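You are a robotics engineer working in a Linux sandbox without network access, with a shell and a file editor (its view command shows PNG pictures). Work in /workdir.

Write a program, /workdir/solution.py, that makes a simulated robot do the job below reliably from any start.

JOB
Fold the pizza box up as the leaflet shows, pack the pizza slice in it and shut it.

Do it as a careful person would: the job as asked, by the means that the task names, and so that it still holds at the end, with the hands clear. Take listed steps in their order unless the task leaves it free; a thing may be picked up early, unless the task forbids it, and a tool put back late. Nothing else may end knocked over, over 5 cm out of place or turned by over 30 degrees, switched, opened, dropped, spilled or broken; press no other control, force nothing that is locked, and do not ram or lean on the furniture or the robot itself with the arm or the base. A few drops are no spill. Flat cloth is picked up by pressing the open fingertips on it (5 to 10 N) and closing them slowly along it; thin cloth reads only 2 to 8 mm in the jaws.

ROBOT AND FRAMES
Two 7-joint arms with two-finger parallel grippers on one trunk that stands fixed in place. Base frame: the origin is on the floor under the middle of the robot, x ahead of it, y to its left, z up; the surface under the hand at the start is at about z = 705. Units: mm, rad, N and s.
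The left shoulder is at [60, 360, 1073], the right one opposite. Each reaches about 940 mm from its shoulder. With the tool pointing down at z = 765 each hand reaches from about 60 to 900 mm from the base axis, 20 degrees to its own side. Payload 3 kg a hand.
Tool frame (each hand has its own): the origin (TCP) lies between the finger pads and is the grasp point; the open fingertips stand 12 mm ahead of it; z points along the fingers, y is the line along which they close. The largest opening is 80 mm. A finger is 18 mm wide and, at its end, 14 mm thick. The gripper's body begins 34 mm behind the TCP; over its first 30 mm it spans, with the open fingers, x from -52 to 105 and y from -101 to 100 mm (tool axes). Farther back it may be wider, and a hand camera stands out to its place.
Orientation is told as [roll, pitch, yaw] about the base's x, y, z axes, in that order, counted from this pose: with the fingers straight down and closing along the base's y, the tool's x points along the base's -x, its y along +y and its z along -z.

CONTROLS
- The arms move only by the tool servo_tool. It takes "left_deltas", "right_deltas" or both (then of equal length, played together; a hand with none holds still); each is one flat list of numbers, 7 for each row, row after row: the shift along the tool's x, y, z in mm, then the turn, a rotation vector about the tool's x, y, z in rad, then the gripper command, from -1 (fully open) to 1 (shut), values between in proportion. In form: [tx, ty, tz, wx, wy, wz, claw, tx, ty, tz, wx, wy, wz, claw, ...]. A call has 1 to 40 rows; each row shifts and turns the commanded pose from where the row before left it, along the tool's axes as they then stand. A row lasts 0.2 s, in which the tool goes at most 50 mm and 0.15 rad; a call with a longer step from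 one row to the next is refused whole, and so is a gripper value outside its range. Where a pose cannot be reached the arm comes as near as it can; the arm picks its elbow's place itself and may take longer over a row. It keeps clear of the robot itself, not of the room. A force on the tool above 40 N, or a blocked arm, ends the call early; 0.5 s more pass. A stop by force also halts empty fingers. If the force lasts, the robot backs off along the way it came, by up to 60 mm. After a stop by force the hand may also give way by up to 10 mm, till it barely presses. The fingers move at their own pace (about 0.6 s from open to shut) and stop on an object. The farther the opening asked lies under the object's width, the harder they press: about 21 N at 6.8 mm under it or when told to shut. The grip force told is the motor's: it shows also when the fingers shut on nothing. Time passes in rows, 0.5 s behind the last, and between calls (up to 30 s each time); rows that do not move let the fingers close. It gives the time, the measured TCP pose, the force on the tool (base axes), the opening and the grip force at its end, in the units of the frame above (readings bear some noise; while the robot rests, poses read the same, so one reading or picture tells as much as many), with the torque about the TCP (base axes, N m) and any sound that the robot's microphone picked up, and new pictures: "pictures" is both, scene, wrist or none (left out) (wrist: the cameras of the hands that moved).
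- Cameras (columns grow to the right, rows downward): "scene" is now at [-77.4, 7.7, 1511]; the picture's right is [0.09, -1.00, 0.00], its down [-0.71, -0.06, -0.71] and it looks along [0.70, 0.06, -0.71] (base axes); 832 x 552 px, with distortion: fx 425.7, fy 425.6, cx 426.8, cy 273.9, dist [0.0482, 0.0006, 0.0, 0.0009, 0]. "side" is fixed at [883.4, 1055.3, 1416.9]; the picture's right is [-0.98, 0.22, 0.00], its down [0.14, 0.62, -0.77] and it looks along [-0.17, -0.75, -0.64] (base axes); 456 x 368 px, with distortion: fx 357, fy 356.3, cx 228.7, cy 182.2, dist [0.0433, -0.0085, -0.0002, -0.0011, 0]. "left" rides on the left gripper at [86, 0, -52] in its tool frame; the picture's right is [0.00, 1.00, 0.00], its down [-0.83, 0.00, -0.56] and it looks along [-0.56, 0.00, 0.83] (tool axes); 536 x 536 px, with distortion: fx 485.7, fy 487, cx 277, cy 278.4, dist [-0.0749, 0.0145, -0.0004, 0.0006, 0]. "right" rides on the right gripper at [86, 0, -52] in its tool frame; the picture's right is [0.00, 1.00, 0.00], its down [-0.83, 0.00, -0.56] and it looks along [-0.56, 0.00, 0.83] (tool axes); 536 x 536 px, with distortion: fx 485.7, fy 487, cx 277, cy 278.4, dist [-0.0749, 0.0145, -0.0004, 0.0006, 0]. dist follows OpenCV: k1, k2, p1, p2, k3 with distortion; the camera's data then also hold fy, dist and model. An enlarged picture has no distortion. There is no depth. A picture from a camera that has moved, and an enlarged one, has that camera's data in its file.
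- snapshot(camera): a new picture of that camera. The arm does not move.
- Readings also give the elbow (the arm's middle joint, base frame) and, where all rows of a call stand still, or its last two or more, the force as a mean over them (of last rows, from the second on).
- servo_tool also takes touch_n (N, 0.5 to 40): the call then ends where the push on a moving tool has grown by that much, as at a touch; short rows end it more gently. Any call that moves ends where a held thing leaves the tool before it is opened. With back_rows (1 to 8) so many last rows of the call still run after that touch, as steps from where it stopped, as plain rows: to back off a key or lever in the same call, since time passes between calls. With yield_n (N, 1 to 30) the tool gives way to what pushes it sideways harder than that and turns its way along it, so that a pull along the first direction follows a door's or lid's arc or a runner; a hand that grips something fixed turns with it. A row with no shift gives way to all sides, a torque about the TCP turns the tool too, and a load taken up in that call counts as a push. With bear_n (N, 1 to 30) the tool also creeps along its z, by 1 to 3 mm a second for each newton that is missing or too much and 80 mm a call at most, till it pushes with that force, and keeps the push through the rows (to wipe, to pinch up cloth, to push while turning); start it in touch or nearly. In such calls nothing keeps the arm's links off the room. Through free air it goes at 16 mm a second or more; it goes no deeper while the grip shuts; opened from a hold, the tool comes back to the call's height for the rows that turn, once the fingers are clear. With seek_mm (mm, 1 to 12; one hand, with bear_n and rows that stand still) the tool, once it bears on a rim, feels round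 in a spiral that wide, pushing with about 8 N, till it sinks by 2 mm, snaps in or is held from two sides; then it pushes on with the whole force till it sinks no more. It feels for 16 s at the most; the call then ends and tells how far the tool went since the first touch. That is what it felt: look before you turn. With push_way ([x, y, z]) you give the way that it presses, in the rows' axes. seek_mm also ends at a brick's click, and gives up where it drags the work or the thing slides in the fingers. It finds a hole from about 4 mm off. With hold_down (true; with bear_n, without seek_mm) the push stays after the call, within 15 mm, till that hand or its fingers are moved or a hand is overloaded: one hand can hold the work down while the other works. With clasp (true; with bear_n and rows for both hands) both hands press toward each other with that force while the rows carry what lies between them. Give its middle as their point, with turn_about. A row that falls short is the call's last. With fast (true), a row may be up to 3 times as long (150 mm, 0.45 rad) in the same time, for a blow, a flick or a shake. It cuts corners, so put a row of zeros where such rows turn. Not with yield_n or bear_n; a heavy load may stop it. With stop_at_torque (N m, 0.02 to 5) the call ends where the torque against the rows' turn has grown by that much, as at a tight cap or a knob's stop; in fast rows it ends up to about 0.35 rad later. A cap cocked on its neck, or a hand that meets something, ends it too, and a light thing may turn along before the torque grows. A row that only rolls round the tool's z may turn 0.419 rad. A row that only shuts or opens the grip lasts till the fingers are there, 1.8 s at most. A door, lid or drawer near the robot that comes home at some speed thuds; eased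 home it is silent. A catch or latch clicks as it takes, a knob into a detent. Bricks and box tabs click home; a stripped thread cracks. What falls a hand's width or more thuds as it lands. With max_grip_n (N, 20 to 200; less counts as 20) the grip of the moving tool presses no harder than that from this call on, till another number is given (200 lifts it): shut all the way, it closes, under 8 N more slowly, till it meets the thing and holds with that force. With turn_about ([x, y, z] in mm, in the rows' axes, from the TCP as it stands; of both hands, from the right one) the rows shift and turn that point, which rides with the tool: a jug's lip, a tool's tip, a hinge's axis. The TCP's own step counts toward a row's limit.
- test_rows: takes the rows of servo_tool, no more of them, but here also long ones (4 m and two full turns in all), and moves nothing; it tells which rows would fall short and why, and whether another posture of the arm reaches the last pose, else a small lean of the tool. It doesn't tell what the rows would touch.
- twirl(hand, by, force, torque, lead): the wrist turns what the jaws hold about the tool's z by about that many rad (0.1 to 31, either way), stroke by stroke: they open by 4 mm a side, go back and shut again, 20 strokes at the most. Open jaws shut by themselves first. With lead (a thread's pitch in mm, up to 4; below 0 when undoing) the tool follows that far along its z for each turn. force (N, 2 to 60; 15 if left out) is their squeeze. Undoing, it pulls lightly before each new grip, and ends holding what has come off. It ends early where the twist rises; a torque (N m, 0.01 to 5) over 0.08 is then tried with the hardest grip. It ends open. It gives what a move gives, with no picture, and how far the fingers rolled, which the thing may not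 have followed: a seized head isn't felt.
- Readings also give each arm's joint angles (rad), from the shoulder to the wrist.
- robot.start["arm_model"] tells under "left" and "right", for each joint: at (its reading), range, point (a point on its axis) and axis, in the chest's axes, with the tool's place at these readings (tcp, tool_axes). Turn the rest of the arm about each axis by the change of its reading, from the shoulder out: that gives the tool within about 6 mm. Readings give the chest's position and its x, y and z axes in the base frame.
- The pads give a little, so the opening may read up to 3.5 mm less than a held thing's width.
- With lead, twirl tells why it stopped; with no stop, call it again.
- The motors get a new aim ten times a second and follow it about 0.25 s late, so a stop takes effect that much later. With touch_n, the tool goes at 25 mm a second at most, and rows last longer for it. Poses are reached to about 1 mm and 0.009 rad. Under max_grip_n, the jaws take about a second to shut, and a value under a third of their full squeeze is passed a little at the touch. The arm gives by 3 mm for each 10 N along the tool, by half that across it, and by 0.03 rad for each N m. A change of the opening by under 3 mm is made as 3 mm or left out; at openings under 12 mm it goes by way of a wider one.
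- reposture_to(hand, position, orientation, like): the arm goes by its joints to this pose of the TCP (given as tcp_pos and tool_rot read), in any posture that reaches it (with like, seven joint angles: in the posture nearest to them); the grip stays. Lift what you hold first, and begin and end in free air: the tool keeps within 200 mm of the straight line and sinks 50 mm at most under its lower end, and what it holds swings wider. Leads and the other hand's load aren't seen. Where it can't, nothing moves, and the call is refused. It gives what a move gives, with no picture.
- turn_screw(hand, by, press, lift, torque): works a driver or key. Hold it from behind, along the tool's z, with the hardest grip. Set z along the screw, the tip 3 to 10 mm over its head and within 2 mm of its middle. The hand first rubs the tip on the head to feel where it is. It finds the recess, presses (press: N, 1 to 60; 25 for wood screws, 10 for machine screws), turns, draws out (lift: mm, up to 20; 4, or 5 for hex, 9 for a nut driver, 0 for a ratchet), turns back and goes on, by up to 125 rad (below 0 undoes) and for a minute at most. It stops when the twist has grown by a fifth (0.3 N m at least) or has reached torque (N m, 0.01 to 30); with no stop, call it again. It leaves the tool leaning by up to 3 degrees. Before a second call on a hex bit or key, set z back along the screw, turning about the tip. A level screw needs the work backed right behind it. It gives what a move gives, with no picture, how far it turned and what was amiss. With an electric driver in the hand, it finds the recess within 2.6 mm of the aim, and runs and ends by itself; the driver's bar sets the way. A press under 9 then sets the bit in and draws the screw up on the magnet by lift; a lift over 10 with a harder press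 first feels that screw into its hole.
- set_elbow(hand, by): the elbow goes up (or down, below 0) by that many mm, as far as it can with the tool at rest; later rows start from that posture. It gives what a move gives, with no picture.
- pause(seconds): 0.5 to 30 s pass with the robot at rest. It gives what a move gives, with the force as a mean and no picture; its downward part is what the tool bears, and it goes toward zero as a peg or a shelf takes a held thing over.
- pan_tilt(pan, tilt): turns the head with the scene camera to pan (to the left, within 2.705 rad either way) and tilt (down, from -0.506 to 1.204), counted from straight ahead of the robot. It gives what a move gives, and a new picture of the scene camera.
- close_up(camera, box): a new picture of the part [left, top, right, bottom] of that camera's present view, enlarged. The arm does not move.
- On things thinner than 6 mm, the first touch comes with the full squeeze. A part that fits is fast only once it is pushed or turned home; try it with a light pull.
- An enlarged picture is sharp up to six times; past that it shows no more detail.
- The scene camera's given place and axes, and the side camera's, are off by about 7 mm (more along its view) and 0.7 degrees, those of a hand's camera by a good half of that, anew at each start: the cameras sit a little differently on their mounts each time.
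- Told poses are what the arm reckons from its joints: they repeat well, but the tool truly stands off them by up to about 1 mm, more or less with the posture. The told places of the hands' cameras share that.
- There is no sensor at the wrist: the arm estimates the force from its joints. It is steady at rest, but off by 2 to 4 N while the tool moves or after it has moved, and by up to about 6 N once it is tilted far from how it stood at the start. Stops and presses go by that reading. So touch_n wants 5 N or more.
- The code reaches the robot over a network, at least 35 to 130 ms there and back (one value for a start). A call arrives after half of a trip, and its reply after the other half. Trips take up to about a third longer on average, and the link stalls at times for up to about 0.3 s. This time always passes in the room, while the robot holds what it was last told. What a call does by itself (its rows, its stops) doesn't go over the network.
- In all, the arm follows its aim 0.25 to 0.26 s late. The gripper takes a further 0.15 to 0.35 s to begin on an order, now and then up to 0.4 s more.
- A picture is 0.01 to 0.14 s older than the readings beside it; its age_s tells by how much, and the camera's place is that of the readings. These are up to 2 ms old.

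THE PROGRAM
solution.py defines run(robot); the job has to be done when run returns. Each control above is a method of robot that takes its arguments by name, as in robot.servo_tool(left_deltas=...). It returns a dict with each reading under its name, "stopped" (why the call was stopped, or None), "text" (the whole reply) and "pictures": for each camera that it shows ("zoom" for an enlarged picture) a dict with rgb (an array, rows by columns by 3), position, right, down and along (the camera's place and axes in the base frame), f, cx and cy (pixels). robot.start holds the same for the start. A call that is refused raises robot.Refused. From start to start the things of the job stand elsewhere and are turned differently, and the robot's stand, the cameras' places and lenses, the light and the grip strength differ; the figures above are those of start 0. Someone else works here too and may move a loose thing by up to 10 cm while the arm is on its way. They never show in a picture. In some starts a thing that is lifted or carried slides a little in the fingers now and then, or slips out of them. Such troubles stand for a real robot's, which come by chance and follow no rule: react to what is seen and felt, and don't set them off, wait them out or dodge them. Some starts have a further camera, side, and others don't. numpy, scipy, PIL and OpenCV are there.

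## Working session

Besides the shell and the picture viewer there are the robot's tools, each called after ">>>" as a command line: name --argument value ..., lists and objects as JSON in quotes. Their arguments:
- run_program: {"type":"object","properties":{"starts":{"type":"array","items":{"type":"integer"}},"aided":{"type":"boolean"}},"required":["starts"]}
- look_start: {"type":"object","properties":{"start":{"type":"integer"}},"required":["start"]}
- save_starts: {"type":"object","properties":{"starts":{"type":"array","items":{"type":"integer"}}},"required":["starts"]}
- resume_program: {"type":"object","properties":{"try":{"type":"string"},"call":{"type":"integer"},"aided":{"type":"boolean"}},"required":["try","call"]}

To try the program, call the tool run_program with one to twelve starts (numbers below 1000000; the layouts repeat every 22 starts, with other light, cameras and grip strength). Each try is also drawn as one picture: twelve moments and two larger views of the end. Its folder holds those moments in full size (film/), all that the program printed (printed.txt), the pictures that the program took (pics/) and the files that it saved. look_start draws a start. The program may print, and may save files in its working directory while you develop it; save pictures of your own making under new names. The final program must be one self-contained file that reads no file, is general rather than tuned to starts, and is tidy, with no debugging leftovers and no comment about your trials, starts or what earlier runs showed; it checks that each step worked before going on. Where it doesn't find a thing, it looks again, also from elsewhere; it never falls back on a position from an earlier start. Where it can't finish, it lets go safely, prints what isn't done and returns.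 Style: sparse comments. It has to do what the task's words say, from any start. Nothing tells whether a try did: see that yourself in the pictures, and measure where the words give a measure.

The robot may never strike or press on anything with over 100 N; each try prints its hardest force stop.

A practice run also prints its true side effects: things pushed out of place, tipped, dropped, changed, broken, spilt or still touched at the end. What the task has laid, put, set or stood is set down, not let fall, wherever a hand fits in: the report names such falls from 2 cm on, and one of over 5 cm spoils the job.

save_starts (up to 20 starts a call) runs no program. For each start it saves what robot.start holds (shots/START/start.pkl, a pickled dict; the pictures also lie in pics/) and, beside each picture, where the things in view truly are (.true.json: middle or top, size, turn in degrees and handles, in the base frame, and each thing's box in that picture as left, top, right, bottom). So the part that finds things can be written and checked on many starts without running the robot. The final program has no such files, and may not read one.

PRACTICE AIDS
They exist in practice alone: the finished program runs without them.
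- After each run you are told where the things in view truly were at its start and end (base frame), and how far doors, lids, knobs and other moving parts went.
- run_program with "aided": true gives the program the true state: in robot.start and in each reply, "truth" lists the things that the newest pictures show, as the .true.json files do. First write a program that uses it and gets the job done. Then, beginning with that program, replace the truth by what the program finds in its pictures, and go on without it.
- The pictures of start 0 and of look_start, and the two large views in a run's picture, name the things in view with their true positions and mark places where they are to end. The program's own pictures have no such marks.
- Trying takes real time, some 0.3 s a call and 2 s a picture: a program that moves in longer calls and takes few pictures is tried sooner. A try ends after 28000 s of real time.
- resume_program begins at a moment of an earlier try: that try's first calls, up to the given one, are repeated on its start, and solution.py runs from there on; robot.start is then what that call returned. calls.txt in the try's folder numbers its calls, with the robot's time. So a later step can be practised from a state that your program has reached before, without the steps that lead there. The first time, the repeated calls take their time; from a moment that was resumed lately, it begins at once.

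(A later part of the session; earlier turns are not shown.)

>>> run_program --starts '[44,50,56,61,64,58]' --aided true

```text
start 44: the program ran to its end; ended at 985 s after 441 calls; force stops 3, the hardest at 44 N; side effects: none; picture: runs/050_start44/film.png
truly, at the start (base frame, mm): pizza box middle [685.0, 222.0, 706.0], turned 1.0 degrees; pizza slice middle [682.0, -125.0, 726.0], turned -88.0 degrees; pizza box inside top [685.0, 224.0, 708.0], turned 1.0 degrees; pizza plate middle [687.0, -125.0, 714.0], turned -88.0 degrees; pizza box left side middle [579.0, 221.0, 706.0], turned to -0.0 degrees (shut 90.0, open 0.0); pizza box left back ear middle [578.0, 321.0, 706.0], turned to 0.0 degrees (shut 90.0, open 0.0); pizza box left front ear middle [581.0, 120.0, 706.0], turned to -0.0 degrees (shut 90.0, open 0.0); pizza box left lid wing middle [588.0, 426.0, 706.0], turned to 0.0 degrees (shut 90.0, open 0.0); pizza box inner wall middle [688.0, 53.0, 706.0], turned to -0.0 degrees (shut 90.0, open 0.0); pizza box back wall middle [684.0, 326.0, 706.0], turned to -0.0 degrees (shut 90.0, open 0.0); pizza box wall top middle [687.0, 85.0, 706.0], turned to -0.0 degrees (shut 90.0, open 0.0); pizza box front wall middle [687.0, 118.0, 706.0], turned to -0.0 degrees (shut 90.0, open 0.0); pizza box lid middle [682.0, 424.0, 706.0], turned to 0.0 degrees (shut 90.0, open 0.0); coffee mill crank middle [840.0, -487.0, 903.0], turned to 0.0 degrees (shut 0.0, open 360.0); coffee mill drawer middle [818.0, -420.0, 737.0], slid to 0.0 (shut 0.0, open 75.0); coffee mill middle [840.0, -420.0, 788.0], turned -90.0 degrees
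truly, at the end (base frame, mm): pizza box middle [603.0, 90.0, 706.0], turned 5.0 degrees; pizza slice middle [565.0, 90.0, 754.0], turned -88.0 degrees; pizza box inside top [603.0, 92.0, 708.0], turned 5.0 degrees; pizza box lid flap middle [584.0, 304.0, 858.0], turned to 68.1 degrees (shut 90.0, open 0.0); pizza box left lid wing middle [518.0, 243.0, 806.0], turned to 91.9 degrees (shut 90.0, open 0.0); pizza box lid middle [588.0, 262.0, 788.0], turned to 8.0 degrees (shut 90.0, open 0.0); pizza box right lid wing middle [659.0, 256.0, 806.0], turned to 95.2 degrees (shut 90.0, open 0.0); pizza box wall top middle [610.0, 19.0, 766.0], turned to 86.0 degrees (shut 90.0, open 0.0); pizza box left front ear middle [562.0, 15.0, 737.0], turned to 89.6 degrees (shut 90.0, open 0.0); pizza box inner wall middle [609.0, 23.0, 737.0], turned to 93.3 degrees (shut 90.0, open 0.0); pizza box front wall middle [610.0, 16.0, 736.0], turned to 89.5 degrees (shut 90.0, open 0.0); pizza box left side middle [526.0, 83.0, 736.0], turned to 88.9 degrees (shut 90.0, open 0.0); pizza box left back ear middle [549.0, 157.0, 737.0], turned to 87.9 degrees (shut 90.0, open 0.0); pizza box back wall middle [594.0, 188.0, 724.0], turned to 35.0 degrees (shut 90.0, open 0.0); pizza box right back ear middle [644.0, 166.0, 736.0], turned to 86.9 degrees (shut 90.0, open 0.0); pizza box right side middle [680.0, 97.0, 736.0], turned to 89.1 degrees (shut 90.0, open 0.0)
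truly, parts that move: pizza box left side turns from 90 (shut) to 0 (open) degrees: -0 at the start, -0.7 to 150.9 on the way, 88.9 at the end; pizza box left back ear turns from 90 (shut) to 0 (open) degrees: 0 at the start, -37.7 to 148.4 on the way, 87.9 at the end; pizza box left front ear turns from 90 (shut) to 0 (open) degrees: -0 at the start, -37.3 to 144.9 on the way, 89.6 at the end; pizza box left lid wing turns from 90 (shut) to 0 (open) degrees: 0 at the start, 0 to 160.1 on the way, 91.9 at the end; pizza box inner wall turns from 90 (shut) to 0 (open) degrees: -0 at the start, -0 to 131 on the way, 93.3 at the end; pizza box back wall turns from 90 (shut) to 0 (open) degrees: -0 at the start, -4.8 to 77.6 on the way, 35 at the end; pizza box wall top turns from 90 (shut) to 0 (open) degrees: -0 at the start, -0.2 to 88.6 on the way, 86 at the end; pizza box front wall turns from 90 (shut) to 0 (open) degrees: -0 at the start, -3.4 to 90.5 on the way, 89.5 at the end
[0] edge 479 plate [ 682. -130.] [687.0, -125.0, 714.0] [1]  (5.1,4.8,-0.4 q1.0)  (5.9,4.2,0.0 q1.0) cal -0.6,1.0,-0.1 at [566. 182.  -2.] [2] near=34/35 (0.0,2.8,-0.2 q1.0)  (-1.3,0.3,-0.3 q0.9) [3] far=34/35 (-1.8,0.4,-0.6 q0.9)  (-1.6,1.3,-0.3 q0.9) [4] [5] [6] [7] [8]  (-1.2,-0.4,-0.1 q0.7) top=34/34 (-1.5,0.6,-0.2 q0.8)  (-1.4,-0.8,-0.3 q0.6) [9]   stopped in row 4 (left hand): the force on the tool passed its limit at 40 N (the readings are from after the stop); the commanded pose is now the measured one
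 (-2.7,-8.4,-0.4 q0.4) [9]   stopped in row 2 (left hand): the force on the tool passed its limit at 44 N (the readings are from after the stop); the commanded pose is now the measured one
 (-1.5,28.8,-0.5 q0.5) [9]   stopped in row 11 (left hand): the force on the tool passed its limit at 40 N (the readings are from after the stop); the commanded pose is now the measured one
 (-2.0,-1.6,-0.8 q0.4) [9] [10]  (-0.1,0.4,0.0 q1.0)  (-0.9,-1.2,-0.0 q0.9) [11] near_wing=34/36 (-0.7,2.7,-0.2 q1.0) near_wing=96/95 (-0.5,2.8,-0.3 q0.9) [12] far_wing=34/34 (-2.7,3.5,-0.3 q0.9) far_wing=96/95 (-2.4,2.3,-0.4 q0.8) [13] flap=34/36 (-5.1,0.6,-0.8 q1.0) flap=69/68 (-4.6,2.1,-0.5 q1.0) [14] back=17/21 (-2.6,1.5,-0.3 q0.6) back=36/36 (-3.5,1.4,0.1 q0.8) [15]  (-1.0,-2.3,-0.4 q0.4)  (-45.3,-0.8,-2.7 q0.6)   the slice is not in the box
 (-45.1,-1.3,-4.2 q0.4) [15]  (-45.2,-1.4,-3.6 q0.5)  (-45.7,-1.1,-3.4 q0.4)   the slice is not in the box
 (-45.5,-0.8,-4.5 q0.3) [15]  (-44.9,-1.3,-3.1 q0.4)   the slice is not to be seen
 (-45.5,-0.8,-4.4 q0.4) [15]  (-45.1,-1.1,-3.7 q0.5)   the slice is not to be seen
Not done: packing the slice; shutting the lid

start 50: the program ran to its end; ended at 816 s after 318 calls; force stops 0; side effects: none; picture: runs/050_start50/film.png
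truly, at the start (base frame, mm): pizza box middle [727.0, 214.0, 706.0], turned 19.0 degrees; pizza slice middle [752.0, -138.0, 726.0], turned -75.0 degrees; pizza box inside top [727.0, 216.0, 708.0], turned 19.0 degrees; pizza box left back ear middle [594.0, 274.0, 706.0], turned to 0.0 degrees (shut 90.0, open 0.0); pizza box left lid wing middle [571.0, 377.0, 706.0], turned to 0.0 degrees (shut 90.0, open 0.0); pizza box left side middle [627.0, 179.0, 706.0], turned to -0.0 degrees (shut 90.0, open 0.0); pizza box back wall middle [693.0, 312.0, 706.0], turned to -0.0 degrees (shut 90.0, open 0.0); pizza box lid middle [661.0, 405.0, 706.0], turned to 0.0 degrees (shut 90.0, open 0.0); pizza box lid flap middle [630.0, 493.0, 706.0], turned to 0.0 degrees (shut 90.0, open 0.0); pizza box left front ear middle [660.0, 85.0, 706.0], turned to -0.0 degrees (shut 90.0, open 0.0); pizza box right lid wing middle [749.0, 439.0, 706.0], turned to 0.0 degrees (shut 90.0, open 0.0); pizza plate middle [756.0, -137.0, 714.0], turned -75.0 degrees; pizza box right back ear middle [795.0, 343.0, 706.0], turned to 0.0 degrees (shut 90.0, open 0.0); pizza box front wall middle [761.0, 116.0, 706.0], turned to -0.0 degrees (shut 90.0, open 0.0); pizza box right side middle [828.0, 249.0, 706.0], turned to -0.0 degrees (shut 90.0, open 0.0); pizza box wall top middle [772.0, 85.0, 706.0], turned to -0.0 degrees (shut 90.0, open 0.0)
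truly, at the end (base frame, mm): pizza box middle [634.0, 69.0, 706.0], turned 4.0 degrees; pizza slice middle [632.0, 71.0, 724.0], turned -85.0 degrees; pizza box inside top [634.0, 71.0, 708.0], turned 4.0 degrees; pizza box wall top middle [640.0, -2.0, 765.0], turned to 91.9 degrees (shut 90.0, open 0.0); pizza box front wall middle [640.0, -5.0, 736.0], turned to 89.5 degrees (shut 90.0, open 0.0); pizza box inner wall middle [639.0, 2.0, 736.0], turned to 87.4 degrees (shut 90.0, open 0.0); pizza box lid flap middle [639.0, 7.0, 737.0], turned to 86.3 degrees (shut 90.0, open 0.0); pizza box left front ear middle [593.0, -5.0, 736.0], turned to 89.6 degrees (shut 90.0, open 0.0); pizza box right front ear middle [687.0, 2.0, 736.0], turned to 89.6 degrees (shut 90.0, open 0.0); pizza box back wall middle [629.0, 144.0, 736.0], turned to 87.9 degrees (shut 90.0, open 0.0); pizza plate middle [756.0, -137.0, 714.0], turned -75.0 degrees; pizza box left back ear middle [582.0, 136.0, 736.0], turned to 89.5 degrees (shut 90.0, open 0.0); pizza box right back ear middle [676.0, 143.0, 736.0], turned to 89.5 degrees (shut 90.0, open 0.0); pizza box lid middle [634.0, 76.0, 764.0], turned to 93.5 degrees (shut 90.0, open 0.0); pizza box left lid wing middle [563.0, 68.0, 741.0], turned to 92.4 degrees (shut 90.0, open 0.0); pizza box right lid wing middle [704.0, 78.0, 741.0], turned to 94.7 degrees (shut 90.0, open 0.0)
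truly, parts that move: pizza box left back ear turns from 90 (shut) to 0 (open) degrees: 0 at the start, -31.9 to 148.3 on the way, 89.5 at the end; pizza box left lid wing turns from 90 (shut) to 0 (open) degrees: 0 at the start, -0.1 to 159.1 on the way, 92.4 at the end; pizza box left side turns from 90 (shut) to 0 (open) degrees: -0 at the start, -2 to 149.5 on the way, 90.3 at the end; pizza box back wall turns from 90 (shut) to 0 (open) degrees: -0 at the start, -4.9 to 90.4 on the way, 87.9 at the end; pizza box lid turns from 90 (shut) to 0 (open) degrees: 0 at the start, -0.8 to 93.5 on the way, 93.5 at the end; pizza box lid flap turns from 90 (shut) to 0 (open) degrees: 0 at the start, 0 to 121.9 on the way, 86.3 at the end; pizza box left front ear turns from 90 (shut) to 0 (open) degrees: -0 at the start, -31.5 to 144.5 on the way, 89.6 at the end; pizza box right lid wing turns from 90 (shut) to 0 (open) degrees: 0 at the start, 0 to 159.9 on the way, 94.7 at the end
[0] edge 523 plate [ 752. -133.] [756.0, -137.0, 714.0] [1]  (-0.2,0.5,-0.1 q1.0)  (-1.1,1.1,-0.3 q1.0) cal -0.4,0.3,-0.1 at [611. 156.   1.] [2] near=34/36 (-0.3,0.7,0.2 q0.9)  (0.2,0.7,0.2 q0.9) [3] far=34/35 (-0.0,-0.0,-0.2 q0.9)  (-0.2,0.1,0.2 q0.8) [4] [5] [6] [7] [8]  (-0.9,1.0,0.2 q1.0) top=34/33 (-1.5,0.7,0.2 q1.0)  (-1.0,-0.4,-0.0 q0.9) [9] [10]  (-0.5,-0.5,-0.0 q0.9)  (-0.5,1.9,-0.1 q0.9) [11] near_wing=34/36 (0.1,1.4,0.2 q0.9) near_wing=96/95 (0.6,1.5,0.1 q0.8) [12] far_wing=34/35 (0.5,1.2,-0.0 q0.8) far_wing=96/95 (-0.4,1.6,-0.0 q0.8) [13] flap=34/38 (-2.1,0.1,0.1 q1.0) flap=69/69 (-0.9,1.0,0.4 q1.0) [14] back=17/17 (-2.0,-0.7,0.2 q0.9) back=34/34 (-1.9,-1.7,0.1 q0.8) [15]  (-1.7,1.2,0.4 q0.9)  (-1.3,0.1,0.4 q0.9) [16] lid=92/94 (-0.8,1.5,0.3 q0.8) The box is folded, packed and shut.

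start 56: the program ran to its end; ended at 609 s after 245 calls; force stops 4, the hardest at 44 N; side effects: none; picture: runs/050_start56/film.png
truly, at the start (base frame, mm): pizza box middle [601.0, 223.0, 706.0], turned 26.0 degrees; pizza slice middle [560.0, -74.0, 726.0], turned -89.0 degrees; pizza box inside top [601.0, 225.0, 708.0], turned 26.0 degrees; pizza plate middle [565.0, -74.0, 714.0], turned -89.0 degrees; pizza box back wall middle [557.0, 317.0, 706.0], turned to -0.0 degrees (shut 90.0, open 0.0); pizza box right back ear middle [654.0, 359.0, 706.0], turned to 0.0 degrees (shut 90.0, open 0.0); pizza box right lid wing middle [598.0, 449.0, 706.0], turned to 0.0 degrees (shut 90.0, open 0.0); pizza box lid middle [514.0, 406.0, 706.0], turned to 0.0 degrees (shut 90.0, open 0.0); pizza box right side middle [697.0, 269.0, 706.0], turned to -0.0 degrees (shut 90.0, open 0.0); pizza box left lid wing middle [428.0, 368.0, 706.0], turned to 0.0 degrees (shut 90.0, open 0.0); pizza box lid flap middle [474.0, 490.0, 706.0], turned to 0.0 degrees (shut 90.0, open 0.0); pizza box left back ear middle [463.0, 268.0, 706.0], turned to 0.0 degrees (shut 90.0, open 0.0); coffee mill middle [740.0, -370.0, 788.0], turned -90.0 degrees; coffee mill drawer middle [718.0, -370.0, 737.0], slid to 0.0 (shut 0.0, open 75.0); pizza box left side middle [506.0, 177.0, 706.0], turned to -0.0 degrees (shut 90.0, open 0.0); pizza box inner wall middle [675.0, 71.0, 706.0], turned to -0.0 degrees (shut 90.0, open 0.0)
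truly, at the end (base frame, mm): pizza box middle [534.0, 244.0, 707.0], turned -7.0 degrees; pizza slice middle [560.0, -74.0, 726.0], turned -89.0 degrees; pizza box inside top [534.0, 245.0, 709.0], turned -7.0 degrees; pizza box inner wall middle [523.0, 161.0, 769.0], turned to 71.1 degrees (shut 90.0, open 0.0); pizza box wall top middle [520.0, 134.0, 756.0], turned to 39.2 degrees (shut 90.0, open 0.0); pizza box left front ear middle [477.0, 178.0, 737.0], turned to 86.4 degrees (shut 90.0, open 0.0); pizza box right front ear middle [572.0, 165.0, 737.0], turned to 86.0 degrees (shut 90.0, open 0.0); pizza box front wall middle [522.0, 152.0, 730.0], turned to 51.9 degrees (shut 90.0, open 0.0); pizza box left back ear middle [495.0, 322.0, 738.0], turned to 85.9 degrees (shut 90.0, open 0.0); pizza box right back ear middle [591.0, 309.0, 738.0], turned to 86.1 degrees (shut 90.0, open 0.0); pizza box left side middle [457.0, 253.0, 737.0], turned to 88.4 degrees (shut 90.0, open 0.0); pizza box right side middle [611.0, 234.0, 737.0], turned to 88.2 degrees (shut 90.0, open 0.0); pizza box lid middle [559.0, 444.0, 709.0], turned to 3.5 degrees (shut 90.0, open 0.0); pizza box back wall middle [547.0, 347.0, 707.0], turned to -1.6 degrees (shut 90.0, open 0.0); pizza box left lid wing middle [466.0, 460.0, 710.0], turned to 0.2 degrees (shut 90.0, open 0.0); pizza box right lid wing middle [653.0, 436.0, 710.0], turned to 0.5 degrees (shut 90.0, open 0.0)
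truly, parts that move: pizza box back wall turns from 90 (shut) to 0 (open) degrees: -0 at the start, -5.1 to 2.8 on the way, -1.6 at the end; pizza box right back ear turns from 90 (shut) to 0 (open) degrees: 0 at the start, -28.1 to 147.9 on the way, 86.1 at the end; pizza box right lid wing turns from 90 (shut) to 0 (open) degrees: 0 at the start, 0 to 0.5 on the way, 0.5 at the end; pizza box lid turns from 90 (shut) to 0 (open) degrees: 0 at the start, 0 to 22.9 on the way, 3.5 at the end; pizza box right side turns from 90 (shut) to 0 (open) degrees: -0 at the start, -0 to 148.5 on the way, 88.2 at the end; pizza box left lid wing turns from 90 (shut) to 0 (open) degrees: 0 at the start, 0 to 0.2 on the way, 0.2 at the end; pizza box lid flap turns from 90 (shut) to 0 (open) degrees: 0 at the start, 0 to 1.2 on the way, 1.1 at the end; pizza box left back ear turns from 90 (shut) to 0 (open) degrees: 0 at the start, -41 to 147.6 on the way, 85.9 at the end
[0] edge 390 plate [570. -74.] [565.0, -74.0, 714.0] [1]  (-1.4,-1.4,-0.2 q0.9)  (-5.9,-1.7,-0.3 q0.9) cal 0.6,0.5,0.3 at [527. 244.  -7.] [2] near=34/34 (-0.3,0.8,0.5 q1.0)  (-0.6,0.5,0.2 q0.9) [3] far=34/35 (0.3,0.3,-0.1 q0.9)  (0.6,0.4,0.2 q0.9) [4] [5] [6] [7] [8]  (-0.9,0.9,0.5 q1.0) top=34/34 (-0.7,0.2,0.3 q1.0)  (-0.9,1.7,0.2 q0.9) [9]   stopped in row 4 (left hand): the force on the tool passed its limit at 40 N (the readings are from after the stop); the commanded pose is now the measured one
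 (-0.9,2.9,0.0 q0.8) [9]   stopped in row 2 (left hand): the force on the tool passed its limit at 44 N (the readings are from after the stop); the commanded pose is now the measured one
 (-0.6,2.9,-0.1 q0.8) [9]   stopped in row 2 (left hand): the force on the tool passed its limit at 41 N (the readings are from after the stop); the commanded pose is now the measured one
 (-0.7,3.5,-0.0 q0.8) [9]   stopped in row 2 (right hand): the force on the tool passed its limit at 40 N (the readings are from after the stop); the commanded pose is now the measured one
Not done: the inner wall; moving the tray to where both hands reach; the near wing; the far wing; the flap; the back wall; packing the slice; shutting the lid

start 61: the program ran to its end; ended at 893 s after 395 calls; force stops 1, the hardest at 40 N; side effects: pizza slice was dropped, not set down; pizza slice was let fall 8 cm into its place; picture: runs/050_start61/film.png
truly, at the start (base frame, mm): pizza box middle [729.0, 169.0, 706.0], turned -17.0 degrees; pizza slice middle [769.0, -116.0, 726.0], turned -97.0 degrees; pizza box inside top [730.0, 171.0, 708.0], turned -17.0 degrees; pizza box left back ear middle [658.0, 297.0, 706.0], turned to 0.0 degrees (shut 90.0, open 0.0); pizza box left side middle [628.0, 201.0, 706.0], turned to -0.0 degrees (shut 90.0, open 0.0); pizza box left lid wing middle [701.0, 394.0, 706.0], turned to 0.0 degrees (shut 90.0, open 0.0); pizza box left front ear middle [598.0, 106.0, 706.0], turned to -0.0 degrees (shut 90.0, open 0.0); pizza box inner wall middle [678.0, 8.0, 706.0], turned to -0.0 degrees (shut 90.0, open 0.0); pizza box back wall middle [760.0, 268.0, 706.0], turned to -0.0 degrees (shut 90.0, open 0.0); pizza box wall top middle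 [688.0, 39.0, 706.0], turned to -0.0 degrees (shut 90.0, open 0.0); pizza plate middle [774.0, -117.0, 714.0], turned -97.0 degrees; pizza box lid middle [790.0, 362.0, 706.0], turned to 0.0 degrees (shut 90.0, open 0.0); pizza box front wall middle [698.0, 70.0, 706.0], turned to -0.0 degrees (shut 90.0, open 0.0); pizza box lid flap middle [818.0, 452.0, 706.0], turned to 0.0 degrees (shut 90.0, open 0.0); pizza box right front ear middle [800.0, 42.0, 706.0], turned to -0.0 degrees (shut 90.0, open 0.0); pizza box right back ear middle [860.0, 233.0, 706.0], turned to 0.0 degrees (shut 90.0, open 0.0)
truly, at the end (base frame, mm): pizza box middle [637.0, 76.0, 706.0], turned 4.0 degrees; pizza slice middle [679.0, -31.0, 718.0], turned 7.0 degrees; pizza box inside top [637.0, 77.0, 708.0], turned 4.0 degrees; pizza box lid flap middle [623.0, 295.0, 854.0], turned to 68.1 degrees (shut 90.0, open 0.0); pizza box left lid wing middle [556.0, 233.0, 806.0], turned to 92.6 degrees (shut 90.0, open 0.0); pizza box lid middle [626.0, 249.0, 787.0], turned to 0.2 degrees (shut 90.0, open 0.0); pizza box right lid wing middle [697.0, 242.0, 806.0], turned to 94.9 degrees (shut 90.0, open 0.0); pizza box wall top middle [642.0, 5.0, 765.0], turned to 91.5 degrees (shut 90.0, open 0.0); pizza box front wall middle [642.0, 1.0, 736.0], turned to 89.5 degrees (shut 90.0, open 0.0); pizza box inner wall middle [642.0, 9.0, 736.0], turned to 87.8 degrees (shut 90.0, open 0.0); pizza box left back ear middle [585.0, 144.0, 736.0], turned to 87.5 degrees (shut 90.0, open 0.0); pizza box left side middle [561.0, 71.0, 736.0], turned to 89.4 degrees (shut 90.0, open 0.0); pizza box back wall middle [631.0, 173.0, 725.0], turned to 38.8 degrees (shut 90.0, open 0.0); pizza box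 right side middle [714.0, 81.0, 736.0], turned to 89.4 degrees (shut 90.0, open 0.0); pizza box right back ear middle [680.0, 151.0, 736.0], turned to 87.1 degrees (shut 90.0, open 0.0); pizza plate middle [774.0, -117.0, 714.0], turned -97.0 degrees
truly, parts that move: pizza box left back ear turns from 90 (shut) to 0 (open) degrees: 0 at the start, -27.8 to 147.7 on the way, 87.5 at the end; pizza box left side turns from 90 (shut) to 0 (open) degrees: -0 at the start, -1 to 148.3 on the way, 89.4 at the end; pizza box left lid wing turns from 90 (shut) to 0 (open) degrees: 0 at the start, 0 to 160.2 on the way, 92.6 at the end; pizza box left front ear turns from 90 (shut) to 0 (open) degrees: -0 at the start, -27.8 to 145.4 on the way, 89.6 at the end; pizza box inner wall turns from 90 (shut) to 0 (open) degrees: -0 at the start, -3.3 to 107.9 on the way, 87.8 at the end; pizza box back wall turns from 90 (shut) to 0 (open) degrees: -0 at the start, -1.7 to 86.3 on the way, 38.8 at the end; pizza box wall top turns from 90 (shut) to 0 (open) degrees: -0 at the start, -0.2 to 122.1 on the way, 91.5 at the end; pizza box lid turns from 90 (shut) to 0 (open) degrees: 0 at the start, -0.8 to 8.3 on the way, 0.2 at the end
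[0] edge 530 plate [ 768. -114.] [774.0, -117.0, 714.0] [1]  (-7.1,4.7,-0.6 q0.9)  (-7.6,7.7,-0.5 q1.0) cal 0.1,1.4,-0.1 at [618. 152.  -3.] [2] near=34/35 (-0.1,0.5,0.2 q0.9)  (0.2,0.3,-0.2 q0.9) [3] far=34/35 (0.3,1.2,-0.4 q0.8)  (-0.4,1.7,-0.1 q0.8) [4] [5] [6] [7] [8]  (-2.0,0.1,0.2 q1.0) top=34/32 (-1.9,-1.0,0.0 q1.0)  (-1.5,-1.0,-0.1 q0.9) [9]   the tabs did not click
 (-1.5,38.0,-0.6 q0.8) [9]   stopped in row 5 (left hand): the force on the tool passed its limit at 40 N (the readings are from after the stop); the commanded pose is now the measured one
 (-1.7,4.0,-0.2 q0.8) [9] [10]  (-0.2,0.9,-0.1 q0.8)  (-1.0,1.9,-0.3 q0.9) [11] near_wing=34/36 (-0.2,1.7,-0.2 q1.0) near_wing=96/95 (0.4,2.5,-0.2 q0.9) [12] far_wing=34/36 (-0.2,2.6,-0.0 q1.0) far_wing=96/95 (0.1,2.3,-0.1 q0.9) [13] flap=34/38 (-3.1,0.8,-0.4 q1.0) flap=69/68 (-2.2,1.8,-0.2 q1.0) [14] back=17/16 (-1.8,2.3,-0.4 q0.9) back=34/34 (-1.7,1.3,-0.1 q0.9) [15]  (-1.3,-0.7,0.1 q0.9)   stopped in row 14 (right hand): the held thing left the tool; the commanded pose is now the measured one
 (-1.5,-1.9,-0.1 q0.9) [15]  (-1.3,-1.5,-0.0 q0.9)   the slice is not to be seen
 (-1.6,-1.0,0.1 q0.9) [15]  (-1.4,-1.2,-0.0 q1.0)   the slice is not to be seen
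 (-2.0,-0.9,0.1 q1.0) [15]  (-1.4,-1.1,0.0 q0.9)   the slice is not to be seen
Not done: packing the slice; shutting the lid

start 64: the program ran to its end; ended at 808 s after 323 calls; force stops 0; side effects: none; picture: runs/050_start64/film.png
truly, at the start (base frame, mm): pizza box middle [629.0, 32.0, 706.0], turned -13.0 degrees; pizza slice middle [638.0, -280.0, 726.0], turned -95.0 degrees; pizza box inside top [630.0, 33.0, 708.0], turned -13.0 degrees; pizza plate middle [643.0, -280.0, 714.0], turned -95.0 degrees; pizza box back wall middle [652.0, 133.0, 706.0], turned to -0.0 degrees (shut 90.0, open 0.0); pizza box inner wall middle [592.0, -133.0, 706.0], turned to -0.0 degrees (shut 90.0, open 0.0); pizza box left back ear middle [548.0, 153.0, 706.0], turned to 0.0 degrees (shut 90.0, open 0.0); pizza box lid middle [674.0, 229.0, 706.0], turned to 0.0 degrees (shut 90.0, open 0.0); pizza box left side middle [526.0, 55.0, 706.0], turned to -0.0 degrees (shut 90.0, open 0.0); pizza box wall top middle [599.0, -102.0, 706.0], turned to -0.0 degrees (shut 90.0, open 0.0); pizza box left lid wing middle [583.0, 253.0, 706.0], turned to 0.0 degrees (shut 90.0, open 0.0); pizza box right back ear middle [755.0, 106.0, 706.0], turned to 0.0 degrees (shut 90.0, open 0.0); pizza box right side middle [733.0, 8.0, 706.0], turned to -0.0 degrees (shut 90.0, open 0.0); pizza box front wall middle [606.0, -69.0, 706.0], turned to -0.0 degrees (shut 90.0, open 0.0); pizza box right lid wing middle [767.0, 212.0, 706.0], turned to 0.0 degrees (shut 90.0, open 0.0); pizza box left front ear middle [504.0, -43.0, 706.0], turned to -0.0 degrees (shut 90.0, open 0.0)
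truly, at the end (base frame, mm): pizza box middle [589.0, 72.0, 706.0], turned 5.0 degrees; pizza box inside top [588.0, 74.0, 708.0], turned 5.0 degrees; pizza box wall top middle [595.0, 2.0, 765.0], turned to 91.9 degrees (shut 90.0, open 0.0); pizza box front wall middle [595.0, -2.0, 736.0], turned to 89.5 degrees (shut 90.0, open 0.0); pizza box inner wall middle [594.0, 6.0, 736.0], turned to 87.4 degrees (shut 90.0, open 0.0); pizza box back wall middle [582.0, 147.0, 736.0], turned to 88.0 degrees (shut 90.0, open 0.0); pizza box lid middle [588.0, 79.0, 762.0], turned to 94.7 degrees (shut 90.0, open 0.0); pizza plate middle [643.0, -280.0, 714.0], turned -95.0 degrees; pizza box left lid wing middle [517.0, 71.0, 740.0], turned to 92.3 degrees (shut 90.0, open 0.0); pizza box right lid wing middle [658.0, 83.0, 740.0], turned to 94.4 degrees (shut 90.0, open 0.0); pizza box left side middle [512.0, 66.0, 736.0], turned to 90.1 degrees (shut 90.0, open 0.0); pizza box right side middle [665.0, 79.0, 736.0], turned to 90.3 degrees (shut 90.0, open 0.0)
truly, parts that move: pizza box back wall turns from 90 (shut) to 0 (open) degrees: -0 at the start, -4.1 to 90.4 on the way, 88 at the end; pizza box inner wall turns from 90 (shut) to 0 (open) degrees: -0 at the start, -2.4 to 107.9 on the way, 87.4 at the end; pizza box left back ear turns from 90 (shut) to 0 (open) degrees: 0 at the start, -42.2 to 147.9 on the way, 89.5 at the end; pizza box lid turns from 90 (shut) to 0 (open) degrees: 0 at the start, -0.6 to 94.7 on the way, 94.7 at the end; pizza box left side turns from 90 (shut) to 0 (open) degrees: -0 at the start, -0 to 152.1 on the way, 90.1 at the end; pizza box wall top turns from 90 (shut) to 0 (open) degrees: -0 at the start, -0.2 to 118.4 on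 the way, 91.9 at the end; pizza box left lid wing turns from 90 (shut) to 0 (open) degrees: 0 at the start, 0 to 160.7 on the way, 92.3 at the end; pizza box right back ear turns from 90 (shut) to 0 (open) degrees: 0 at the start, -29.6 to 147 on the way, 89.4 at the end
[0] edge 430 plate [ 641. -285.] [643.0, -280.0, 714.0] [1]  (-2.3,-1.5,-0.5 q1.0)  (-4.2,-1.5,-0.5 q0.9) cal 0.3,-0.6,-0.1 at [558. 170.  -2.] [2] near=34/36 (0.1,-0.0,0.1 q1.0)  (0.4,-0.2,-0.2 q0.9) [3] far=34/33 (0.6,-0.2,-0.4 q0.9)  (0.0,0.2,-0.1 q0.9) [4] [5] [6] [7] [8]  (-0.8,-1.7,0.0 q1.0) top=34/32 (-0.8,-2.1,-0.0 q1.0)  (-0.7,-1.1,-0.2 q0.9) [9] [10]  (0.0,-0.6,-0.1 q1.0)  (0.2,1.7,-0.2 q1.0) [11] near_wing=34/36 (-0.6,1.7,-0.3 q1.0) near_wing=96/96 (-0.4,1.9,-0.3 q0.9) [12] far_wing=34/34 (-0.2,1.9,-0.3 q0.9) far_wing=96/95 (-0.7,1.8,-0.3 q0.9) [13] flap=34/36 (-2.6,0.8,-0.7 q1.0) flap=69/68 (-1.6,1.2,-0.2 q1.0) [14] back=17/17 (-1.2,1.1,-0.3 q0.9) back=34/33 (-1.1,0.7,-0.4 q0.9) [15]  (-0.9,-2.1,0.1 q1.0)  (-1.0,-1.8,0.0 q1.0) [16] lid=88/95 (0.3,1.8,-0.2 q0.7) The box is folded, packed and shut.

start 58: the program ran to its end; ended at 607 s after 255 calls; force stops 4, the hardest at 47 N; side effects: none; picture: runs/050_start58/film.png
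truly, at the start (base frame, mm): pizza box middle [577.0, 104.0, 706.0], turned 28.0 degrees; pizza slice middle [599.0, -220.0, 726.0], turned -93.0 degrees; pizza box inside top [577.0, 105.0, 708.0], turned 28.0 degrees; pizza plate middle [604.0, -220.0, 714.0], turned -93.0 degrees; pizza box back wall middle [529.0, 196.0, 706.0], turned to -0.0 degrees (shut 90.0, open 0.0); pizza box left back ear middle [437.0, 143.0, 706.0], turned to 0.0 degrees (shut 90.0, open 0.0); pizza box left side middle [483.0, 55.0, 706.0], turned to -0.0 degrees (shut 90.0, open 0.0); pizza box lid middle [484.0, 283.0, 706.0], turned to 0.0 degrees (shut 90.0, open 0.0); pizza box left front ear middle [530.0, -34.0, 706.0], turned to -0.0 degrees (shut 90.0, open 0.0); pizza box left lid wing middle [399.0, 242.0, 706.0], turned to 0.0 degrees (shut 90.0, open 0.0); pizza box right back ear middle [625.0, 242.0, 706.0], turned to 0.0 degrees (shut 90.0, open 0.0); pizza box right side middle [672.0, 153.0, 706.0], turned to -0.0 degrees (shut 90.0, open 0.0); pizza box right lid wing middle [565.0, 330.0, 706.0], turned to 0.0 degrees (shut 90.0, open 0.0); pizza box front wall middle [626.0, 12.0, 706.0], turned to -0.0 degrees (shut 90.0, open 0.0); pizza box inner wall middle [656.0, -46.0, 706.0], turned to -0.0 degrees (shut 90.0, open 0.0); pizza box lid flap middle [440.0, 366.0, 706.0], turned to -0.0 degrees (shut 90.0, open 0.0)
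truly, at the end (base frame, mm): pizza box middle [525.0, 152.0, 707.0], turned 1.0 degrees; pizza slice middle [599.0, -220.0, 726.0], turned -93.0 degrees; pizza box inside top [525.0, 154.0, 708.0], turned 1.0 degrees; pizza box inner wall middle [526.0, 69.0, 769.0], turned to 71.2 degrees (shut 90.0, open 0.0); pizza box wall top middle [526.0, 41.0, 757.0], turned to 38.4 degrees (shut 90.0, open 0.0); pizza box left front ear middle [477.0, 79.0, 737.0], turned to 86.2 degrees (shut 90.0, open 0.0); pizza box right front ear middle [573.0, 80.0, 737.0], turned to 86.0 degrees (shut 90.0, open 0.0); pizza box front wall middle [526.0, 59.0, 730.0], turned to 52.0 degrees (shut 90.0, open 0.0); pizza box left side middle [447.0, 151.0, 736.0], turned to 88.2 degrees (shut 90.0, open 0.0); pizza box right back ear middle [572.0, 225.0, 737.0], turned to 85.8 degrees (shut 90.0, open 0.0); pizza box right side middle [602.0, 153.0, 736.0], turned to 88.3 degrees (shut 90.0, open 0.0); pizza box left back ear middle [476.0, 224.0, 737.0], turned to 86.2 degrees (shut 90.0, open 0.0); pizza box lid middle [523.0, 353.0, 716.0], turned to 8.2 degrees (shut 90.0, open 0.0); pizza box back wall middle [524.0, 256.0, 707.0], turned to -0.1 degrees (shut 90.0, open 0.0); pizza box right lid wing middle [617.0, 358.0, 717.0], turned to 0.2 degrees (shut 90.0, open 0.0); pizza box left lid wing middle [428.0, 356.0, 717.0], turned to 0.2 degrees (shut 90.0, open 0.0)
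truly, parts that move: pizza box back wall turns from 90 (shut) to 0 (open) degrees: -0 at the start, -5.1 to 3.4 on the way, -0.1 at the end; pizza box left back ear turns from 90 (shut) to 0 (open) degrees: 0 at the start, -28.1 to 148.1 on the way, 86.2 at the end; pizza box left side turns from 90 (shut) to 0 (open) degrees: -0 at the start, -0 to 148.5 on the way, 88.2 at the end; pizza box lid turns from 90 (shut) to 0 (open) degrees: 0 at the start, 0 to 23.1 on the way, 8.2 at the end; pizza box left front ear turns from 90 (shut) to 0 (open) degrees: -0 at the start, -27.8 to 145.3 on the way, 86.2 at the end; pizza box left lid wing turns from 90 (shut) to 0 (open) degrees: 0 at the start, 0 to 0.2 on the way, 0.2 at the end; pizza box right back ear turns from 90 (shut) to 0 (open) degrees: 0 at the start, -30.4 to 147.4 on the way, 85.8 at the end; pizza box right side turns from 90 (shut) to 0 (open) degrees: -0 at the start, -0 to 149.1 on the way, 88.3 at the end
[0] edge 384 plate [ 602. -213.] [604.0, -220.0, 714.0] [1]  (-2.7,2.7,0.3 q1.0)  (-3.7,2.4,-0.2 q1.0) cal -0.3,0.5,0.0 at [527. 186.   1.] [2] near=34/34 (-0.6,1.0,0.3 q0.9)  (-0.6,0.6,-0.1 q0.9) [3] far=34/36 (0.3,0.9,-0.4 q0.9)  (-0.8,1.2,0.1 q0.9) [4] [5] [6] [7] [8]  (-1.9,0.7,0.3 q1.0) top=34/35 (-2.2,0.2,0.1 q1.0)  (-2.0,2.1,-0.1 q0.7) [9]   stopped in row 4 (left hand): the force on the tool passed its limit at 40 N (the readings are from after the stop); the commanded pose is now the measured one
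 (-2.4,2.5,0.1 q0.8) [9]   stopped in row 2 (left hand): the force on the tool passed its limit at 44 N (the readings are from after the stop); the commanded pose is now the measured one
 (-2.3,2.6,-0.1 q0.8) [9]   stopped in row 2 (right hand): the force on the tool passed its limit at 40 N (the readings are from after the stop); the commanded pose is now the measured one
 (-1.7,2.9,-0.2 q0.8) [9]   stopped in row 2 (left hand): the force on the tool passed its limit at 47 N (the readings are from after the stop); the commanded pose is now the measured one
Not done: the inner wall; moving the tray to where both hands reach; the near wing; the far wing; the flap; the back wall; packing the slice; shutting the lid
```

```bash
cd /workdir; for s in 56 58 44; do echo "== $s"; awk '/STEP 8/{c=1} /STEP 10/{c=0} c' runs/050_start$s/trace.txt | grep -vE "pry|swing|snap|repo|paus pause<push" | sed -E 's/ serv / /; s/!stopped in row/!row/; s/the force on the tool passed.*//' | cut -c1-170 | head -$((s==56?26:20)); done
```

```text
== 56
STEP 8
119 325.5 bear<bear_down l tip 0.1,159.8,6.5 F -4.2,-1.0,22.5 g 79.7 @526.5,244.8,-6.8 
  SEE  (-0.9,0.9,0.5 q1.0)
  SEE top=34/34 (-0.7,0.2,0.3 q1.0)
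136 358.8 push<stand_up r tip -0.0,-221.1,17.2 F -0.5,0.7,-0.3 g 0.0 @527.4,245.8,-6.7 
137 365.9 push<stand_up r tip 0.0,-119.2,31.5 F 1.8,-1.0,1.8 g 0.0 inner=121 top=23 front=3 @527.3,245.8,-6.7 
139 377.9 push<stand_up r tip -0.1,-200.9,41.7 F -1.9,0.1,-0.3 g 0.0 inner=72 top=10 front=0 @527.4,245.8,-6.7 
  SEE  (-0.9,1.7,0.2 q0.9)
143 386.9 pinch<raise_front r tip 0.2,-147.7,42.6 F -1.0,-1.0,-1.6 g 2.9 inner=70 @527.3,245.8,-6.7 
144 388.1 pinch<raise_front r tip 0.3,-147.7,42.6 F -1.7,-1.1,-1.7 g 2.9 @527.3,245.8,-6.7 
145 395.5 raise_front<g r tip 0.8,-58.1,103.4 F 0.6,-1.9,1.4 g 3.1 inner=20 top=6 front=89 near_front=90 far_front=90 far=87 @527.8,245.8,-6.6 
146 404.1 paus pause<raise_front @527.8,245.8,-6.6 
147 406.3 raise_front<g r tip 0.7,-97.7,91.5 F 1.5,-0.7,0.5 g 2.7 inner=50 top=10 front=54 near_front=86 far_front=86 @527.7,245.8,-6.6 
148 408.3 let_go<raise_front r tip -0.1,-96.5,130.6 F -0.5,-0.4,-2.4 g 39.8 front=51 @527.7,245.8,-6.6 
STEP 9
150 412.9 roll_inner<g r tip -0.2,-150.4,71.8 F 0.4,-0.6,0.0 g 44.7 @527.7,245.8,-6.6 
151 415.5 roll_inner<g r tip -0.3,-108.6,56.1 F 0.3,-2.0,0.8 g 44.9 top=14 inner=76 front=59 @527.7,245.8,-6.6 
152 417.1 roll_inner<g r tip -0.5,-85.2,58.3 F -0.8,-0.5,-1.2 g 44.7 front=74 near_front=88 far_front=88 @527.8,245.8,-6.6 
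153 418.7 roll_inner<g r tip -0.7,-65.1,60.7 F 0.1,-1.0,-0.5 g 45.1 inner=67 front=86 @527.8,245.8,-6.6 
154 420.2 roll_inner<g r tip -0.6,-58.5,59.7 F 0.4,-1.3,-0.1 g 44.9 inner=80 front=88 far_front=89 @527.8,245.8,-6.6 
155 421.4 roll_inner<g r tip -0.7,-57.5,54.8 F 0.2,-2.2,-0.8 g 44.9 inner=95 top=17 @527.8,245.8,-6.6 
156 424.4 bear<roll_inner r tip -0.7,-55.5,21.4 F -2.9,0.6,10.3 g 44.9 inner=116 top=20 @527.8,245.8,-6.6 
157 427.4 bear<roll_inner r tip -0.5,-54.8,21.5 F -4.2,0.0,15.2 g 45.1 front=90 near_front=90 @527.8,245.8,-6.6 
158 428.2 roll_inner<g r tip -0.6,-55.9,21.3 F 0.6,3.1,-0.5 g 45.1 front=88 @527.8,245.8,-6.6 
159 431.4 roll_inner<g r tip 0.9,-71.4,22.0 F -3.7,-12.7,2.4 g 9.2 inner=123 front=90 top=56 @529.0,246.5,-6.4 
160 433.0 roll_inner<g r tip -0.4,-69.7,23.1 F -0.6,2.8,-1.5 g 13.8 top=51 @529.0,246.6,-6.4 
== 58
STEP 8
124 327.5 bear<bear_down l tip 0.6,158.1,6.6 F 2.1,1.3,20.0 g 79.7 @524.8,185.0,1.6 
  SEE  (-1.9,0.7,0.3 q1.0)
  SEE top=34/35 (-2.2,0.2,0.1 q1.0)
143 362.2 push<stand_up r tip -0.6,-221.2,17.7 F -1.2,-0.8,-0.4 g 0.0 @525.1,186.9,1.7 
144 369.4 push<stand_up r tip -0.4,-118.6,31.7 F 1.3,-3.0,0.7 g 0.0 inner=124 top=20 front=4 @525.1,186.9,1.7 
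146 381.5 push<stand_up r tip -0.8,-200.6,41.8 F 0.6,-1.1,-1.8 g 0.0 inner=73 top=9 front=0 @525.1,186.9,1.7 
  SEE  (-2.0,2.1,-0.1 q0.7)
150 391.4 pinch<raise_front r tip -0.6,-147.7,42.4 F -1.3,-2.5,-0.5 g 2.5 @525.4,186.9,1.8 
151 392.6 pinch<raise_front r tip -0.5,-147.7,42.4 F -1.4,-2.3,-0.5 g 2.5 @525.4,186.9,1.8 
152 400.0 raise_front<g r tip -0.1,-58.0,103.9 F -1.5,-2.8,3.5 g 2.7 inner=19 top=5 front=90 near_front=90 far_front=90 @525.6,187.0,2.1 
153 408.6 paus pause<raise_front @525.6,187.0,2.1 
154 410.3 raise_front<g r tip 0.2,-97.4,92.0 F 1.3,-3.9,1.6 g 2.5 inner=52 top=8 front=54 near_front=86 far_front=86 @525.6,187.0,1.9 
155 412.4 let_go<raise_front r tip -0.3,-96.3,130.8 F 0.1,-0.8,-2.1 g 39.6 front=51 @525.6,187.0,1.9 
STEP 9
157 416.3 roll_inner<g r tip -0.5,-149.9,71.0 F 0.3,-0.8,0.6 g 44.6 @525.6,187.0,1.9 
158 418.8 roll_inner<g r tip -0.4,-107.6,55.8 F -0.1,-0.9,2.2 g 44.6 top=12 inner=78 front=59 @525.6,187.0,1.9 
159 420.4 roll_inner<g r tip -0.5,-84.7,58.3 F -0.5,-1.6,1.0 g 44.6 inner=75 front=75 near_front=88 far_front=88 @525.6,187.0,2.1 
160 422.0 roll_inner<g r tip -0.9,-64.2,60.3 F 0.6,-1.7,-0.4 g 44.8 inner=69 front=86 @525.6,187.0,2.1 
161 423.4 roll_inner<g r tip -0.4,-58.0,59.4 F -0.0,-1.1,0.4 g 44.6 inner=82 @525.6,187.0,2.1 
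== 44
STEP 8
123 327.3 bear<bear_down l tip 0.4,159.1,6.6 F -2.8,-4.1,20.8 g 79.8 @564.3,182.9,-1.2 
  SEE  (-1.2,-0.4,-0.1 q0.7)
  SEE top=34/34 (-1.5,0.6,-0.2 q0.8)
143 363.7 push<stand_up r tip -0.5,-222.0,17.1 F -0.2,-0.1,0.3 g 0.0 @564.9,185.8,-1.3 
144 370.8 push<stand_up r tip -0.7,-119.3,30.9 F 0.6,-3.7,0.6 g 0.0 inner=130 top=14 front=4 @564.9,185.7,-1.3 
146 382.8 push<stand_up r tip -0.9,-201.2,41.2 F -0.4,0.4,-1.0 g 0.0 inner=77 top=5 front=0 @564.9,185.8,-1.3 
  SEE  (-1.4,-0.8,-0.3 q0.6)
150 392.7 pinch<raise_front r tip -0.2,-147.3,41.8 F -1.2,2.4,-0.9 g 2.5 inner=75 @565.4,185.6,-1.2 
151 393.9 pinch<raise_front r tip -0.1,-147.3,41.8 F -1.3,2.2,-1.0 g 2.5 @565.4,185.6,-1.2 
152 401.3 raise_front<g r tip 0.2,-59.9,103.2 F -0.1,-4.1,3.5 g 3.2 inner=30 top=1 front=86 near_front=89 far_front=89 @565.8,185.5,-0.9 
153 409.8 paus pause<raise_front @565.8,185.5,-0.9 
154 412.0 raise_front<g r tip 0.4,-98.2,90.5 F 5.0,-0.7,0.2 g 2.5 inner=58 top=3 front=52 near_front=86 far_front=86 @565.9,185.6,-1.0 
155 414.1 let_go<raise_front r tip 0.3,-97.4,130.0 F 1.2,0.0,0.9 g 39.6 front=48 @565.9,185.6,-1.0 
STEP 9
157 418.5 roll_inner<g r tip -1.2,-150.8,70.8 F -0.4,-0.3,-0.8 g 44.6 @565.9,185.6,-1.0 
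158 421.1 roll_inner<g r tip -0.6,-108.2,55.4 F 2.5,-0.9,-0.8 g 44.6 top=6 inner=85 front=55 @565.9,185.6,-1.0 
159 422.9 roll_inner<g r tip -1.1,-85.0,57.9 F -0.9,-0.2,-2.2 g 44.6 inner=88 front=66 near=87 @565.8,185.5,-0.9 
160 424.4 roll_inner<g r tip -0.6,-64.3,60.8 F -0.4,-0.9,0.2 g 44.9 inner=75 front=84 near_front=89 far_front=89 @565.8,185.5,-0.9 
161 425.8 roll_inner<g r tip -0.4,-58.4,58.4 F 0.3,-1.5,-0.4 g 44.9 inner=91 @565.8,185.5,-0.9 
```

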